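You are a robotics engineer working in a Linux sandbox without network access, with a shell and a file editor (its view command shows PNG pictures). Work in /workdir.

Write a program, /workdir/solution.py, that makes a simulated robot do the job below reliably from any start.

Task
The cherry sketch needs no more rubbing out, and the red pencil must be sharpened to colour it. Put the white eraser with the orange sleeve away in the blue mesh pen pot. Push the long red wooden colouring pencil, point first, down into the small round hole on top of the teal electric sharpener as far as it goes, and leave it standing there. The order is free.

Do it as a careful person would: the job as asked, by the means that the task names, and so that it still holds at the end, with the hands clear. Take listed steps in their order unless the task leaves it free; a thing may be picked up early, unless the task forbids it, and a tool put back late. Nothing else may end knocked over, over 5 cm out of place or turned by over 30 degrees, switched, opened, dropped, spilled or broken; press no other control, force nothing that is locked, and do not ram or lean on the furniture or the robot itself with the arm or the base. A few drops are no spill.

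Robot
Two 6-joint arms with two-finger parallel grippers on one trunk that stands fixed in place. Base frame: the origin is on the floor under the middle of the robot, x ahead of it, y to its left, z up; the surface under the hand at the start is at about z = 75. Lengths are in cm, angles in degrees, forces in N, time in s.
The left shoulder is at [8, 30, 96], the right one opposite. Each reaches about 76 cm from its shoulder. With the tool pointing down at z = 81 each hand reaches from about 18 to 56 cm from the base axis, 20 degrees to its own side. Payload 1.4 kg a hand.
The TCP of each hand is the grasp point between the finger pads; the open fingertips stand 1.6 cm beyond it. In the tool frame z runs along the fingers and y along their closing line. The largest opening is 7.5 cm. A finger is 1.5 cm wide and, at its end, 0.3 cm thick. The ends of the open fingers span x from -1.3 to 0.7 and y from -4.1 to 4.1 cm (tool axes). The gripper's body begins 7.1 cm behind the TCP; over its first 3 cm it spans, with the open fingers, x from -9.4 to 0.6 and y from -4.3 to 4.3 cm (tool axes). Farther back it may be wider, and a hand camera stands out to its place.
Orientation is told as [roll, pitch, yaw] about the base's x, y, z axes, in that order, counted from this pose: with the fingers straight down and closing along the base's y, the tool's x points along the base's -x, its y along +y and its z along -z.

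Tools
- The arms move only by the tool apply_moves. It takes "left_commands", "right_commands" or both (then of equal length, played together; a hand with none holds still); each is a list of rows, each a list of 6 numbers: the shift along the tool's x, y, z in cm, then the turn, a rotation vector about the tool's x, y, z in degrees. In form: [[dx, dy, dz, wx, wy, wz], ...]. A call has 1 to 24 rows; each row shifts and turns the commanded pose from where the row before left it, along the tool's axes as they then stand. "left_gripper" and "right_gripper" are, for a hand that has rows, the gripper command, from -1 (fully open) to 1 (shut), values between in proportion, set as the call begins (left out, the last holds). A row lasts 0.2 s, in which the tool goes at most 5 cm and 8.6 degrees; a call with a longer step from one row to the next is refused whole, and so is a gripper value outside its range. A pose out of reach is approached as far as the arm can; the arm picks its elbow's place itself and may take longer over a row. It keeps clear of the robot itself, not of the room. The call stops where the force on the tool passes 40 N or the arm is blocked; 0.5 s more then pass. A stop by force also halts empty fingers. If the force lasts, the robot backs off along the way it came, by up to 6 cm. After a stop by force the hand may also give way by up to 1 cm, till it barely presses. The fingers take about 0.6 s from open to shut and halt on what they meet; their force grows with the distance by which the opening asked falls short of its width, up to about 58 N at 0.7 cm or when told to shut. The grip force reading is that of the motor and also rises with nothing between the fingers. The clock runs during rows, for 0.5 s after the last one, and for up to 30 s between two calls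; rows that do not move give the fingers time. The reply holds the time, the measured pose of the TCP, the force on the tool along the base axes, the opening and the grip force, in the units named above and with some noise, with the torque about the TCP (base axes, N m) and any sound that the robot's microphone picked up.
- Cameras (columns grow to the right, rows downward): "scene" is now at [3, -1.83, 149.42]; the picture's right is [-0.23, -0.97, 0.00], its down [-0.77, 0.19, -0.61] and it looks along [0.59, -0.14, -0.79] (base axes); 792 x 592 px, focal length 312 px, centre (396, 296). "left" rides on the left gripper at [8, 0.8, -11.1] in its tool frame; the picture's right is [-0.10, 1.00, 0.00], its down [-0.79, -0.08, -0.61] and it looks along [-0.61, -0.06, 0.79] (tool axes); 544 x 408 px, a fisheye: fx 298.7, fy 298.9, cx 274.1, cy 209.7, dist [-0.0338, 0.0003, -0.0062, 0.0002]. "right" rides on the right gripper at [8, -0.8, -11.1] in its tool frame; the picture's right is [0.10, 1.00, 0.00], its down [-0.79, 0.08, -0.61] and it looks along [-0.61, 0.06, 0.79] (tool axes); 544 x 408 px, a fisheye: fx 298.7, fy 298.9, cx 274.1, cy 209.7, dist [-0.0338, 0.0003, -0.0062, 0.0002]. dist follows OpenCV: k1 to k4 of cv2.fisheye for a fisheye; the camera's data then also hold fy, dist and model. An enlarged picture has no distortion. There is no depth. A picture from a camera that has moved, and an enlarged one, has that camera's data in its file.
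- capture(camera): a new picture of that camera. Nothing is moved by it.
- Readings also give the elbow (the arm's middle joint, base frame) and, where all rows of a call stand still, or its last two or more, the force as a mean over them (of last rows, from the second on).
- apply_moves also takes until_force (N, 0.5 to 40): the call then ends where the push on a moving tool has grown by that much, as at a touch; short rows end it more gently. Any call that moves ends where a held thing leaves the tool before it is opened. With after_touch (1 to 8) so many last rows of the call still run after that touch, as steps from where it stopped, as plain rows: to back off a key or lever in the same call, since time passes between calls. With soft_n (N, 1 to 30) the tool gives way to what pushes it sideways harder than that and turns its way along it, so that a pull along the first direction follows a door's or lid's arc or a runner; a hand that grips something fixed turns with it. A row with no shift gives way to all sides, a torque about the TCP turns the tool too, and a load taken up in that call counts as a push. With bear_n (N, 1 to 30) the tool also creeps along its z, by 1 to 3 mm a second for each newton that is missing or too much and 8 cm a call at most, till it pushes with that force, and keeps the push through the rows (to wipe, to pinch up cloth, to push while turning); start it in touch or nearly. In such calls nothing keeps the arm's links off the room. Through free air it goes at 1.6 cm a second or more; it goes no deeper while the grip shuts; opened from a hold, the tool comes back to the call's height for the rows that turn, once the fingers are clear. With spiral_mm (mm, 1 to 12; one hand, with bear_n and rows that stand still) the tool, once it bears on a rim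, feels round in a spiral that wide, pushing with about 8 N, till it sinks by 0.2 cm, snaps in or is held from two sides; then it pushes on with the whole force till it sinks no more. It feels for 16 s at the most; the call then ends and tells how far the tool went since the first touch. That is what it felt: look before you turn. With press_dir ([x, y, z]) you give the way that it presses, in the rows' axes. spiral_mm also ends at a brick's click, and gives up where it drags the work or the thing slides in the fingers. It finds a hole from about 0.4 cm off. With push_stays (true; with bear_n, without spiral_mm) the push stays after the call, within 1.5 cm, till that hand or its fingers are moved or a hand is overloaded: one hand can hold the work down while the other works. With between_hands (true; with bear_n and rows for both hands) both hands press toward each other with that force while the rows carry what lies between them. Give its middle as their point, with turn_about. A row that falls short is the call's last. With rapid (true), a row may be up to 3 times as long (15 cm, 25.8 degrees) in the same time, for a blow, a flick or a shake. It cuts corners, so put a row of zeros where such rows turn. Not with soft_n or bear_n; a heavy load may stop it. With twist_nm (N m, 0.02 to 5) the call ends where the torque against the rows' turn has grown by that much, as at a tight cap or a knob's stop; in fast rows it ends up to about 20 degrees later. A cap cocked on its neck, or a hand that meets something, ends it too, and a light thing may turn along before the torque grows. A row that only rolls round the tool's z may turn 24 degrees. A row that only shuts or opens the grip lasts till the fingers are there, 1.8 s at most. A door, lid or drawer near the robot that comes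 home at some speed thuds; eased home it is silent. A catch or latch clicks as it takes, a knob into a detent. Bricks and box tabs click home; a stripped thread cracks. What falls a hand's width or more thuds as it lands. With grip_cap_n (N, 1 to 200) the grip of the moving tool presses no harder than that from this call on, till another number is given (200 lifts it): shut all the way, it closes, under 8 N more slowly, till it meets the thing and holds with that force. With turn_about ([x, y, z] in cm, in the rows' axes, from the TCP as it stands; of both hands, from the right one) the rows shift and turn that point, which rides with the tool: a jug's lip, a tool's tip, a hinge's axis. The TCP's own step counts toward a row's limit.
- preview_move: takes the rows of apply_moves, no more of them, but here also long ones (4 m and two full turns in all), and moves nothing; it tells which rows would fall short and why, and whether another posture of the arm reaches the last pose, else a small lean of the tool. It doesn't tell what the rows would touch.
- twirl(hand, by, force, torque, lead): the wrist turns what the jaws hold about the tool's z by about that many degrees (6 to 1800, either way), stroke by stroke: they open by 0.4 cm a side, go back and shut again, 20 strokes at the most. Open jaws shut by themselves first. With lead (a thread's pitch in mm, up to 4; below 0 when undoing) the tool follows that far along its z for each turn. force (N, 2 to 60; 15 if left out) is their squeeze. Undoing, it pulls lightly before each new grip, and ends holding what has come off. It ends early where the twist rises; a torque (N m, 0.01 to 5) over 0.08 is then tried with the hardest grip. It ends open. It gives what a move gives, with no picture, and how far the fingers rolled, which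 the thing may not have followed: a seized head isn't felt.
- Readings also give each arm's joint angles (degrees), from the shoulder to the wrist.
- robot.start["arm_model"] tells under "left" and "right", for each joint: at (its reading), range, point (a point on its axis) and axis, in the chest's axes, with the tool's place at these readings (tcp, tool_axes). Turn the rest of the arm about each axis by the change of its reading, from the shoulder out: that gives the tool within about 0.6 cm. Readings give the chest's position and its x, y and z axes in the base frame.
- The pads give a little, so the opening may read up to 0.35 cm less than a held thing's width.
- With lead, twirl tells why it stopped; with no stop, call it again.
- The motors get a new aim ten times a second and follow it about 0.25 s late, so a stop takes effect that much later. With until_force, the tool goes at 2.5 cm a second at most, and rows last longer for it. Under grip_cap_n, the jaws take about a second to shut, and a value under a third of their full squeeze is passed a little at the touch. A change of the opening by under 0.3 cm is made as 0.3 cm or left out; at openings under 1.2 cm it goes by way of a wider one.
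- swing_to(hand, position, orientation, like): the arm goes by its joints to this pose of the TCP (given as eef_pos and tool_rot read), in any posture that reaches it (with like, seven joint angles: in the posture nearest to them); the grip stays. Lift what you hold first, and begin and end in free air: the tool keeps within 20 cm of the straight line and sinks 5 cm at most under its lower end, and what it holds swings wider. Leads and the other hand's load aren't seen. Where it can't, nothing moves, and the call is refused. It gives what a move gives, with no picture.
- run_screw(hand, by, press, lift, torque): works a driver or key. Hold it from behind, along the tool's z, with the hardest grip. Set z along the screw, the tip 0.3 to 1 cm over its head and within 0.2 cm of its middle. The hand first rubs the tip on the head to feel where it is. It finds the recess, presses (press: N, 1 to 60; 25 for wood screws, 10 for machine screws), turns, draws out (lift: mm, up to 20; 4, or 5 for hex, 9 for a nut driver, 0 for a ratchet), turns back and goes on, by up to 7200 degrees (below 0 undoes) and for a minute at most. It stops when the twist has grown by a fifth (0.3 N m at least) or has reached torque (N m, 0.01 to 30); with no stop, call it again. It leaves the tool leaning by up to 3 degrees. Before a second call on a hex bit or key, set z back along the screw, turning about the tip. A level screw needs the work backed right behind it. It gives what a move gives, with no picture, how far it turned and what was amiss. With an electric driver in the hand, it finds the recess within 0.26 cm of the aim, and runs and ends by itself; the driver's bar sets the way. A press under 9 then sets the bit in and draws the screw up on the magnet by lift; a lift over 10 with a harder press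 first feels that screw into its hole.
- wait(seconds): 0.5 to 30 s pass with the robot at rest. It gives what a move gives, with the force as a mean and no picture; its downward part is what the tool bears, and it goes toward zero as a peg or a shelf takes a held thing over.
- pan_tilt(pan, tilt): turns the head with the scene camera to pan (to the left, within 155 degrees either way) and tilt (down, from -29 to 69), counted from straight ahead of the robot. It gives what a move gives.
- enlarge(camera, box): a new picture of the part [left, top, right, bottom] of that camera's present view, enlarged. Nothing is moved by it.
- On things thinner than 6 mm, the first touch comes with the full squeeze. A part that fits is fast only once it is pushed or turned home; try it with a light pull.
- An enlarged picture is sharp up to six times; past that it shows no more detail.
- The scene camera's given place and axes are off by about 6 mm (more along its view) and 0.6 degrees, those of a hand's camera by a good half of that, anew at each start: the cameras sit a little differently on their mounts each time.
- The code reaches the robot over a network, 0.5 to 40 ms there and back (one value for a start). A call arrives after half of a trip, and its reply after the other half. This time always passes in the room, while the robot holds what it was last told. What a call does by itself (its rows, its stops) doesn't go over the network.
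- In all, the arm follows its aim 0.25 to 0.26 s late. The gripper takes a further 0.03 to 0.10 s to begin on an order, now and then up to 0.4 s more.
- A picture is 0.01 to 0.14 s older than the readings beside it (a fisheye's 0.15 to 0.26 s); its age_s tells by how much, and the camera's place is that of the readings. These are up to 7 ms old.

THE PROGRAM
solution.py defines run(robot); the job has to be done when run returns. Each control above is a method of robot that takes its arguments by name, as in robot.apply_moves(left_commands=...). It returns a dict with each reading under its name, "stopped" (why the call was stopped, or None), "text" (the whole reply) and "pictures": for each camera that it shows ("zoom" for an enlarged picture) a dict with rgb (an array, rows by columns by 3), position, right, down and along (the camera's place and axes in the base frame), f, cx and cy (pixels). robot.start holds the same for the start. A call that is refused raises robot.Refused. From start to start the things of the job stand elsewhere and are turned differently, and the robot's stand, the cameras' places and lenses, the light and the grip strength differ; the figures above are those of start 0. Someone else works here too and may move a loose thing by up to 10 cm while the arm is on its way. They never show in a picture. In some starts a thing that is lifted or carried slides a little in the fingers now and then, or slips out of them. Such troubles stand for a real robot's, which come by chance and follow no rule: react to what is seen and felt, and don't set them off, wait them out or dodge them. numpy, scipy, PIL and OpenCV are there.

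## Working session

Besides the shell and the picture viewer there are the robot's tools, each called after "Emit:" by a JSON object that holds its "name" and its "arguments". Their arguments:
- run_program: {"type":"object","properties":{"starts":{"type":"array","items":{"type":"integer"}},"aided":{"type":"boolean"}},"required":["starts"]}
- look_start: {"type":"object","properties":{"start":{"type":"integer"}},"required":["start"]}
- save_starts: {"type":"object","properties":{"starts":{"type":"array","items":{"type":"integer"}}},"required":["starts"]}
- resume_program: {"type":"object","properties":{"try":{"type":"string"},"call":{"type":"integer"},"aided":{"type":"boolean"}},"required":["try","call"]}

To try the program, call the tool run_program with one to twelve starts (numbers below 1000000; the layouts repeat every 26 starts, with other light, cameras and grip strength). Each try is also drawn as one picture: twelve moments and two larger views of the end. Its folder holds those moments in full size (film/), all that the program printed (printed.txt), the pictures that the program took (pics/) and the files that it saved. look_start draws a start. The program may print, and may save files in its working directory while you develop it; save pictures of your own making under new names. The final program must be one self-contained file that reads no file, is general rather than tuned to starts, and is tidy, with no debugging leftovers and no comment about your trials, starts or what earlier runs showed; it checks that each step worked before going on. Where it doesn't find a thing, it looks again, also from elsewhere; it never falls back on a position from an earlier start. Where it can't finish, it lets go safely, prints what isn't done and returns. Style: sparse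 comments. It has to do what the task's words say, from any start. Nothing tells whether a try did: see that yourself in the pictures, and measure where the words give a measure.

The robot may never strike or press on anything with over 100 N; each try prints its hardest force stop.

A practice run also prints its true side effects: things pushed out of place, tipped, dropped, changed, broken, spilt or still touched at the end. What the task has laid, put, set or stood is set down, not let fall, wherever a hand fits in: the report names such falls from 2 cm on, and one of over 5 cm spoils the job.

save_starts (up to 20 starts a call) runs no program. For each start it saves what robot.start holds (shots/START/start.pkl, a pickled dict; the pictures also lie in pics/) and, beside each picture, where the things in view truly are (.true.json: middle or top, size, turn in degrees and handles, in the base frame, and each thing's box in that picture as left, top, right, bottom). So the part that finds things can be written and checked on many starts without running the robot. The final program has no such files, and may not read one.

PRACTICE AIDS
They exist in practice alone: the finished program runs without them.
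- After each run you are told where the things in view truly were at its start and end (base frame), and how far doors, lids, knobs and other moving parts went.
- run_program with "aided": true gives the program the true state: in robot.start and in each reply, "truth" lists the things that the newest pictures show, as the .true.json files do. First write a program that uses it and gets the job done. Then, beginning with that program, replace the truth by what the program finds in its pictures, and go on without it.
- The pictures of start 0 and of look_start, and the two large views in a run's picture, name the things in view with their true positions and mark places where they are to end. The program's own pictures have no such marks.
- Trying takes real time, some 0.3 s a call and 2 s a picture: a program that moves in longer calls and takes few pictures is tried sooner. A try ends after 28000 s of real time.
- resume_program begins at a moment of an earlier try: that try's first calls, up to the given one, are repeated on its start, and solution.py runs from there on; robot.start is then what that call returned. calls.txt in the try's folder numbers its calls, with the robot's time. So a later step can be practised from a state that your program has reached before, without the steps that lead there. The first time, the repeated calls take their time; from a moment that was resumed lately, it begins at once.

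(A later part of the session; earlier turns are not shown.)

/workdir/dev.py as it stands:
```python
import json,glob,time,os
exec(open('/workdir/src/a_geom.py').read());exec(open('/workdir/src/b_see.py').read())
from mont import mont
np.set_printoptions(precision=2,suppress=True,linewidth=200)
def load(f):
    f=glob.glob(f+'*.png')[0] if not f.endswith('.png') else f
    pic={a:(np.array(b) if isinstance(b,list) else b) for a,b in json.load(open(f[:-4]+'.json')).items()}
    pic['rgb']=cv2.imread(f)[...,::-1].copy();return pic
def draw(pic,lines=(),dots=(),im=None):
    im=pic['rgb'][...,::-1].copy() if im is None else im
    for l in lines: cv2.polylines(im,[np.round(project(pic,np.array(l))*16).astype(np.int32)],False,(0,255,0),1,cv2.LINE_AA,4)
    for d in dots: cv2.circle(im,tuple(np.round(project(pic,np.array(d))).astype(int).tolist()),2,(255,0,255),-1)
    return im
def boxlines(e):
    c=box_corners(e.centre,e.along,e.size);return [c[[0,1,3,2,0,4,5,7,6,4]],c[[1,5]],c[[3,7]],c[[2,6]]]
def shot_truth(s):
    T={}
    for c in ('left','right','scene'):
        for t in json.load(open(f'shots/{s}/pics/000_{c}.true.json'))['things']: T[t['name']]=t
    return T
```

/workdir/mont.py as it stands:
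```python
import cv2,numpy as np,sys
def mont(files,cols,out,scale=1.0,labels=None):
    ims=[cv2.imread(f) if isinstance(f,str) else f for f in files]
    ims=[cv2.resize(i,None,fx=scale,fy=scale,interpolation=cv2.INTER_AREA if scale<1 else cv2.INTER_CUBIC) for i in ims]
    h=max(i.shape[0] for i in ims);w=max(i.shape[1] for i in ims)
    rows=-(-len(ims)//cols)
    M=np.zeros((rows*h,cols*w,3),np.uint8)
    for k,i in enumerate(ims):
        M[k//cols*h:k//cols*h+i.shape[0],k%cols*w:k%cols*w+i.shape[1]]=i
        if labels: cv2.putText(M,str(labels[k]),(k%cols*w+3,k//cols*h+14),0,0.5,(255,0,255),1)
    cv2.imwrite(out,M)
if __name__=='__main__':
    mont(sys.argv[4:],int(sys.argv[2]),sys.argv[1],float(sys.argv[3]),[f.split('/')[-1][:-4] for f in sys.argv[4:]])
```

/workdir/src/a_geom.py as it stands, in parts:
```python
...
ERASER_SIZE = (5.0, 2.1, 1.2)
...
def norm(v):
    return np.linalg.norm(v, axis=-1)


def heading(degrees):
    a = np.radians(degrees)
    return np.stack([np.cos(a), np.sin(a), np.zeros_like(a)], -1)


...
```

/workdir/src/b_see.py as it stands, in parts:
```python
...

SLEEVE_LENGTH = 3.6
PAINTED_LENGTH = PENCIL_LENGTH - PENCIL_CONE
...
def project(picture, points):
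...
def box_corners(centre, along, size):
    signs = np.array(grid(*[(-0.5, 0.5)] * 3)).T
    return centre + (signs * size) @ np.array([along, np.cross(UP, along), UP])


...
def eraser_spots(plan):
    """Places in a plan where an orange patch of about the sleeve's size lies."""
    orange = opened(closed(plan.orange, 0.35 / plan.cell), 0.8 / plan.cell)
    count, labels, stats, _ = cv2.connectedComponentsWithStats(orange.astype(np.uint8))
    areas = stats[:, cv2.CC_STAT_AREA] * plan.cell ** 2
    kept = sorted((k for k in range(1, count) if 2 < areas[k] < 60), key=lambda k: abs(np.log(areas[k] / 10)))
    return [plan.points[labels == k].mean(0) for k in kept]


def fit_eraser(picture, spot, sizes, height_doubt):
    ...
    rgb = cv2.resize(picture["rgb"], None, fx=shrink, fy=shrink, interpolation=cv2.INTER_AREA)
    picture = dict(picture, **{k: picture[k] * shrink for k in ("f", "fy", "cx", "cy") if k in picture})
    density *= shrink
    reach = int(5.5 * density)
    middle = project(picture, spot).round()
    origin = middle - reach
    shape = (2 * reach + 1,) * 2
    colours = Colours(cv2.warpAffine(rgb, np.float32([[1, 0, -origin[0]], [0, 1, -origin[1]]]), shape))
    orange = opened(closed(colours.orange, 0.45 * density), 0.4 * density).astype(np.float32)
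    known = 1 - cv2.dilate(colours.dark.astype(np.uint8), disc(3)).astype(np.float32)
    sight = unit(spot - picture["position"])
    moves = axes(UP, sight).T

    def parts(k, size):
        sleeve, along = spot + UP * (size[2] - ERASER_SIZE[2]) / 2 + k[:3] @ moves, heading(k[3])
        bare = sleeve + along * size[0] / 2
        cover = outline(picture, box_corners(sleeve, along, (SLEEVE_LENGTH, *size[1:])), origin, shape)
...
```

View /workdir/v/a.png

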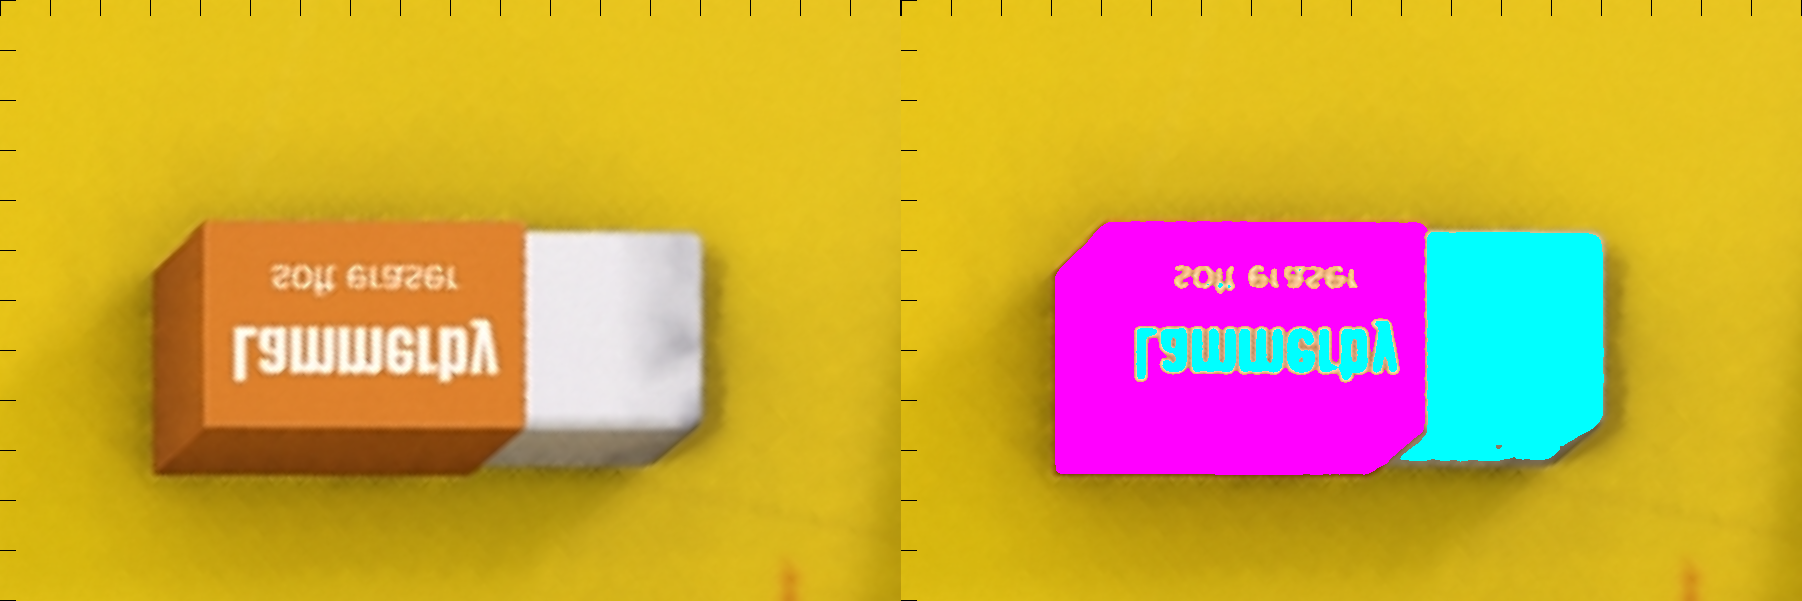

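```bash
cd /workdir && sed -i 's/^SLEEVE_LENGTH = 3.6/SLEEVE_LENGTH = 3.2/; s/closed(colours.orange, 0.45 \* density)/closed(colours.orange, 0.7 * density)/; s/closed(plan.orange, 0.35 \/ plan.cell)/closed(plan.orange, 0.6 \/ plan.cell)/' src/b_see.py && python3 t1.py 2>&1 | grep -i eraser; cat ho.py; ls runs/006_start6/pics | grep png | tr '\n' ' '
```

```text
runs/003_start6/pics/001 [49.61 -3.35 75.6 ] Eraser(centre=array([50.79, -2.77, 75.  ]), along=array([0.8, 0.6, 0. ]), size=(5.0, 2.1, 1.2)) 1.0141252434186974 1.9709277153015137
runs/006_start6/pics/018 [49.61 -3.37 75.6 ] Eraser(centre=array([50.72, -2.78, 75.08]), along=array([0.79, 0.61, 0.  ]), size=(5.0, 2.1, 1.2)) 1.0229161475804436 1.4816479682922363
runs/006_start6/pics/010 [50.07 -3.91 75.6 ] Eraser(centre=array([52.44, -3.96, 74.26]), along=array([0.81, 0.59, 0.  ]), size=(5.0, 2.1, 1.2)) 0.9727072797295799 1.539088249206543
runs/006_start6/pics/013 [49.84 -3.91 75.6 ] Eraser(centre=array([51.97, -3.86, 74.76]), along=array([0.81, 0.59, 0.  ]), size=(5.0, 2.1, 1.2)) 0.7942033862823376 1.3013246059417725
exec(open('src/a_geom.py').read())
import time
def grip_axes(u,roll,a):
    # u: towards the point; a: angle of the point from tool x towards tool z
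    down=unit(-UP+u*u[...,2:]);n=carried(turn(u,roll),down);a=np.radians(a)[...,None]
    return axes(u*np.cos(a)-n*np.sin(a),u*np.sin(a)+n*np.cos(a))
t=time.time()
for a1 in (-15,-30,200):
 for P in ([48,3,92],[48,3,86]):
  P=np.array(P,float)
  az,dip,r1,dr=grid(np.arange(0,360,15.),np.arange(-45,76,15.),np.arange(-180,180,15.),np.array([-120,-105,-90,-75,-60,60,75,90,105,120.]))
  u=heading(az)*np.cos(np.radians(dip))[:,None]-UP*np.sin(np.radians(dip))[:,None]
  R1=grip_axes(u,r1,np.full(len(u),a1));R2=grip_axes(u,r1+dr,np.full(len(u),35))
  p1=P+u*3.2-R1@[0,0,1.2];p2=P-u*3.2+R2@[0,0,.5]
  q1,s1=joints('right',p1,R1);q2,s2=joints('left',p2,R2);s=np.minimum(s1,s2)
  k=np.nonzero(s>8)[0];out=[]
  for i in k:
    A=arm_balls('right',q1[i],3);B=arm_balls('left',q2[i],4)
    g=ball_gap(A,B);low=min((A[0][:,2]-A[1]).min(),(B[0][:,2]-B[1]).min())
    if g>2: out.append((round(s[i]),az[i],dip[i],r1[i],dr[i],round(g,1),round(low,1),q1[i].round(),q2[i].round()))
  out.sort(key=lambda o:-o[0]-3*min(o[6]-P[2],-2));print(a1,P,len(k),len(out),time.time()-t)
  for o in out[:5]: print('  ',*o)
000_left.png 000_right.png 000_scene.png 003_scene.png 004_left.png 005_right.png 010_right.png 013_right.png 017_right.png 018_zoom.png 020_right.png 030_left.png 034_left.png 035_right.png 036_zoom.png 041_left.png 049_right.png 050_zoom.png 051_zoom.png 052_left.png 053_zoom.png 056_zoom.png 059_zoom.png 065_zoom.png 067_zoom.png 069_zoom.png 072_zoom.png 
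```

```bash
cd /workdir && P=runs/006_start6/pics; python3 mont.py v/a.png 4 0.75 $P/020_right.png $P/030_left.png $P/034_left.png $P/036_zoom.png $P/041_left.png $P/049_right.png $P/052_left.png $P/069_zoom.png
```

```text
(no output)
```

View /workdir/v/a.png

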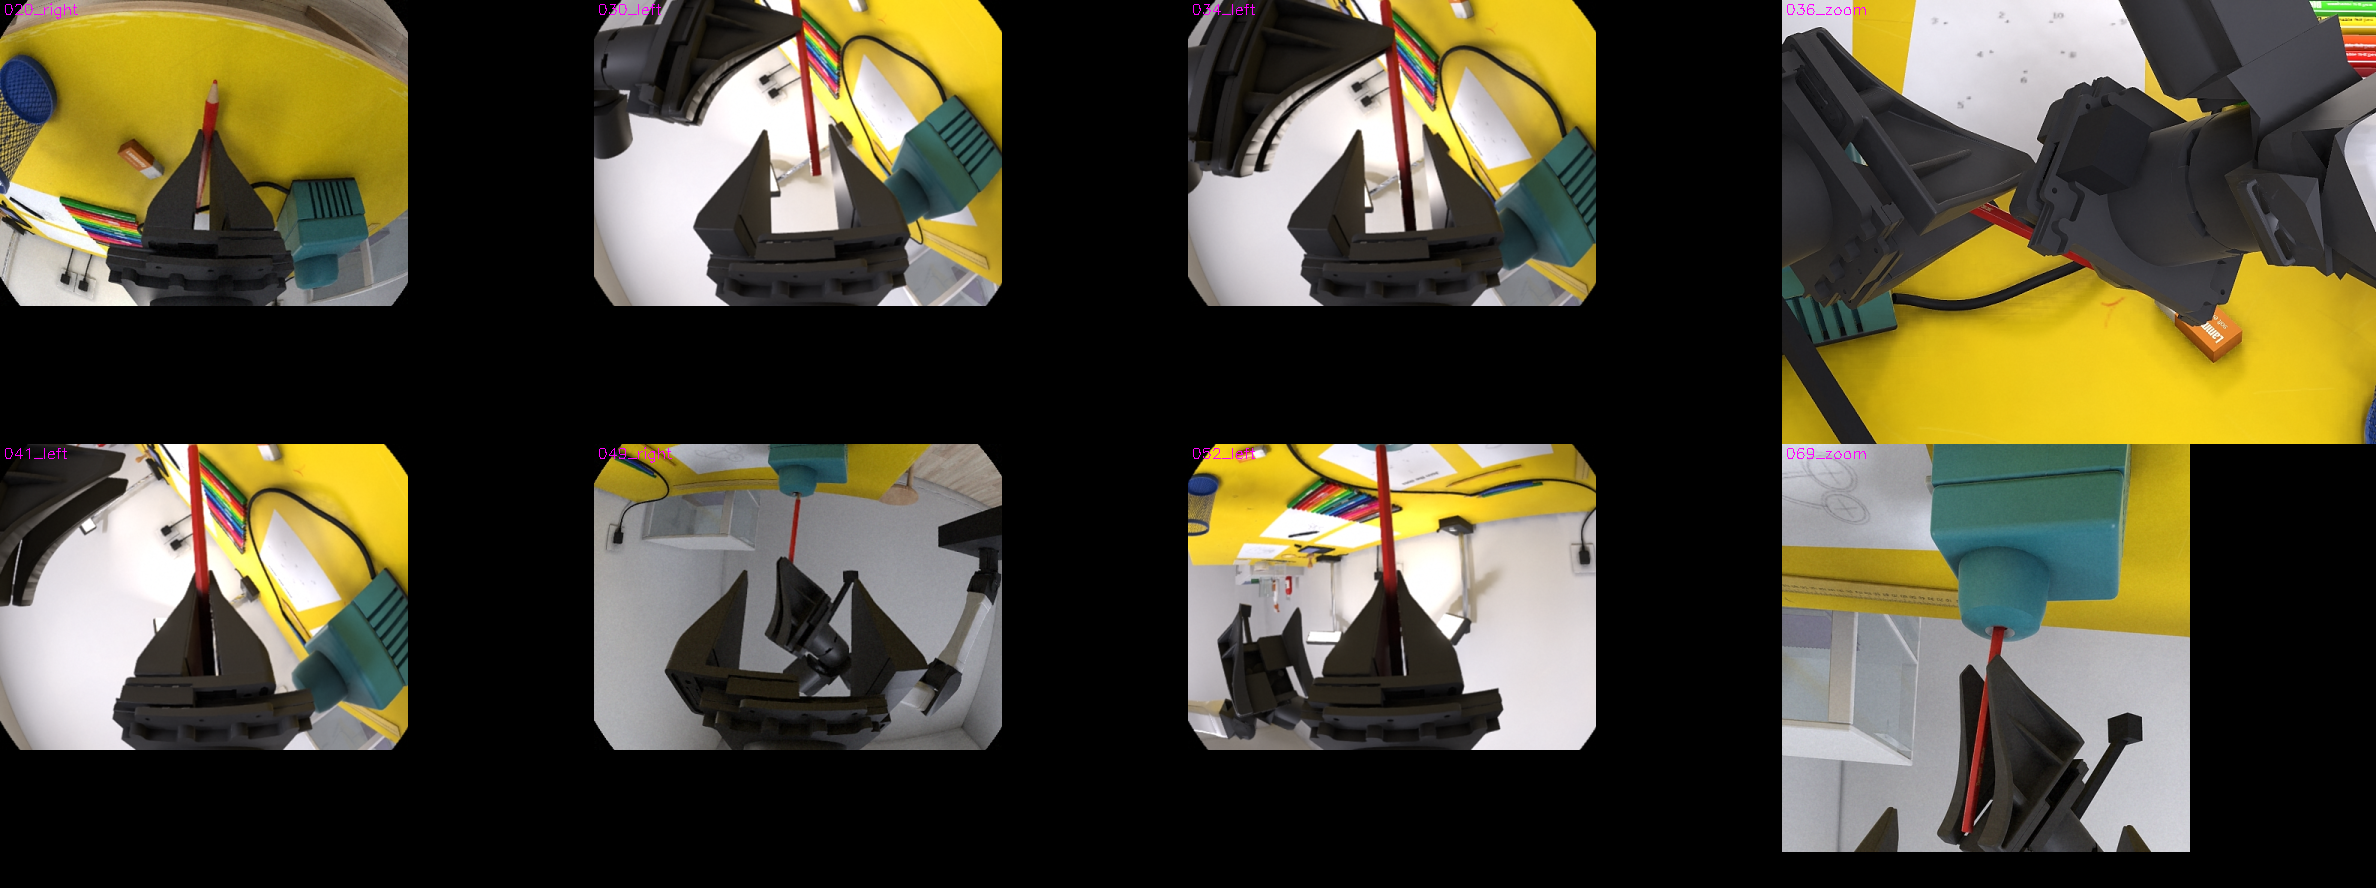

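```bash
cd /workdir && cat > t3.py <<'E'
from dev import *
B=[]
for s in range(40):
    p=load(f'shots/{s}/pics/000_scene');T={t['name']:t for t in json.load(open(f'shots/{s}/pics/000_scene.true.json'))['things']}
    if 'eraser' not in T: continue
    t=T['eraser'];c=np.array(t['centre']);b=np.array(t['box'],float)
    def res(k):
        uv=project(p,box_corners(c+[k[0],k[1],0],heading(t['yaw']),ERASER_SIZE))+.5
        return np.r_[(uv.min(0)+uv.max(0))/2-(b[:2]+b[2:])/2]
    B.append(least_squares(res,[0,0.]).x)
B=np.array(B);print(B.T,B.mean(0),B.std(0),np.sort(norm(B)))
E
python3 t3.py
```

```text
[[ 0.94  0.97  0.27 -0.33  0.78  0.58 -0.7  -0.19 -1.01 -0.71 -0.43 -1.03 -0.65  0.11 -0.84 -0.03  0.48 -0.25 -1.73 -0.04  0.54  0.08  0.19  0.67  0.46 -0.01 -0.02 -1.09 -0.02  0.77 -1.18  1.08
   0.02 -0.87  0.16 -1.89  2.56 -0.61  0.26 -0.23]
 [-0.6  -0.06  0.59  0.44  0.5  -0.11  1.58 -0.55 -0.49 -0.26 -0.29  0.58  0.14 -0.53 -0.79 -0.42  0.93 -0.23  0.89  0.12 -0.51 -0.28 -0.7   0.12  0.19  0.07 -0.45  0.1   0.34 -0.94  0.14 -0.71
  -1.1   0.01 -0.33 -0.18 -0.65  0.77 -0.57  0.04]] [-0.07 -0.08] [0.82 0.56] [0.07 0.13 0.23 0.29 0.34 0.34 0.37 0.43 0.45 0.5  0.52 0.55 0.56 0.58 0.59 0.63 0.65 0.66 0.68 0.73 0.74 0.75 0.87 0.93 0.97 0.98 1.05 1.09 1.1  1.11 1.12 1.15 1.18 1.18 1.22 1.29 1.73 1.9  1.94
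 2.64]
```

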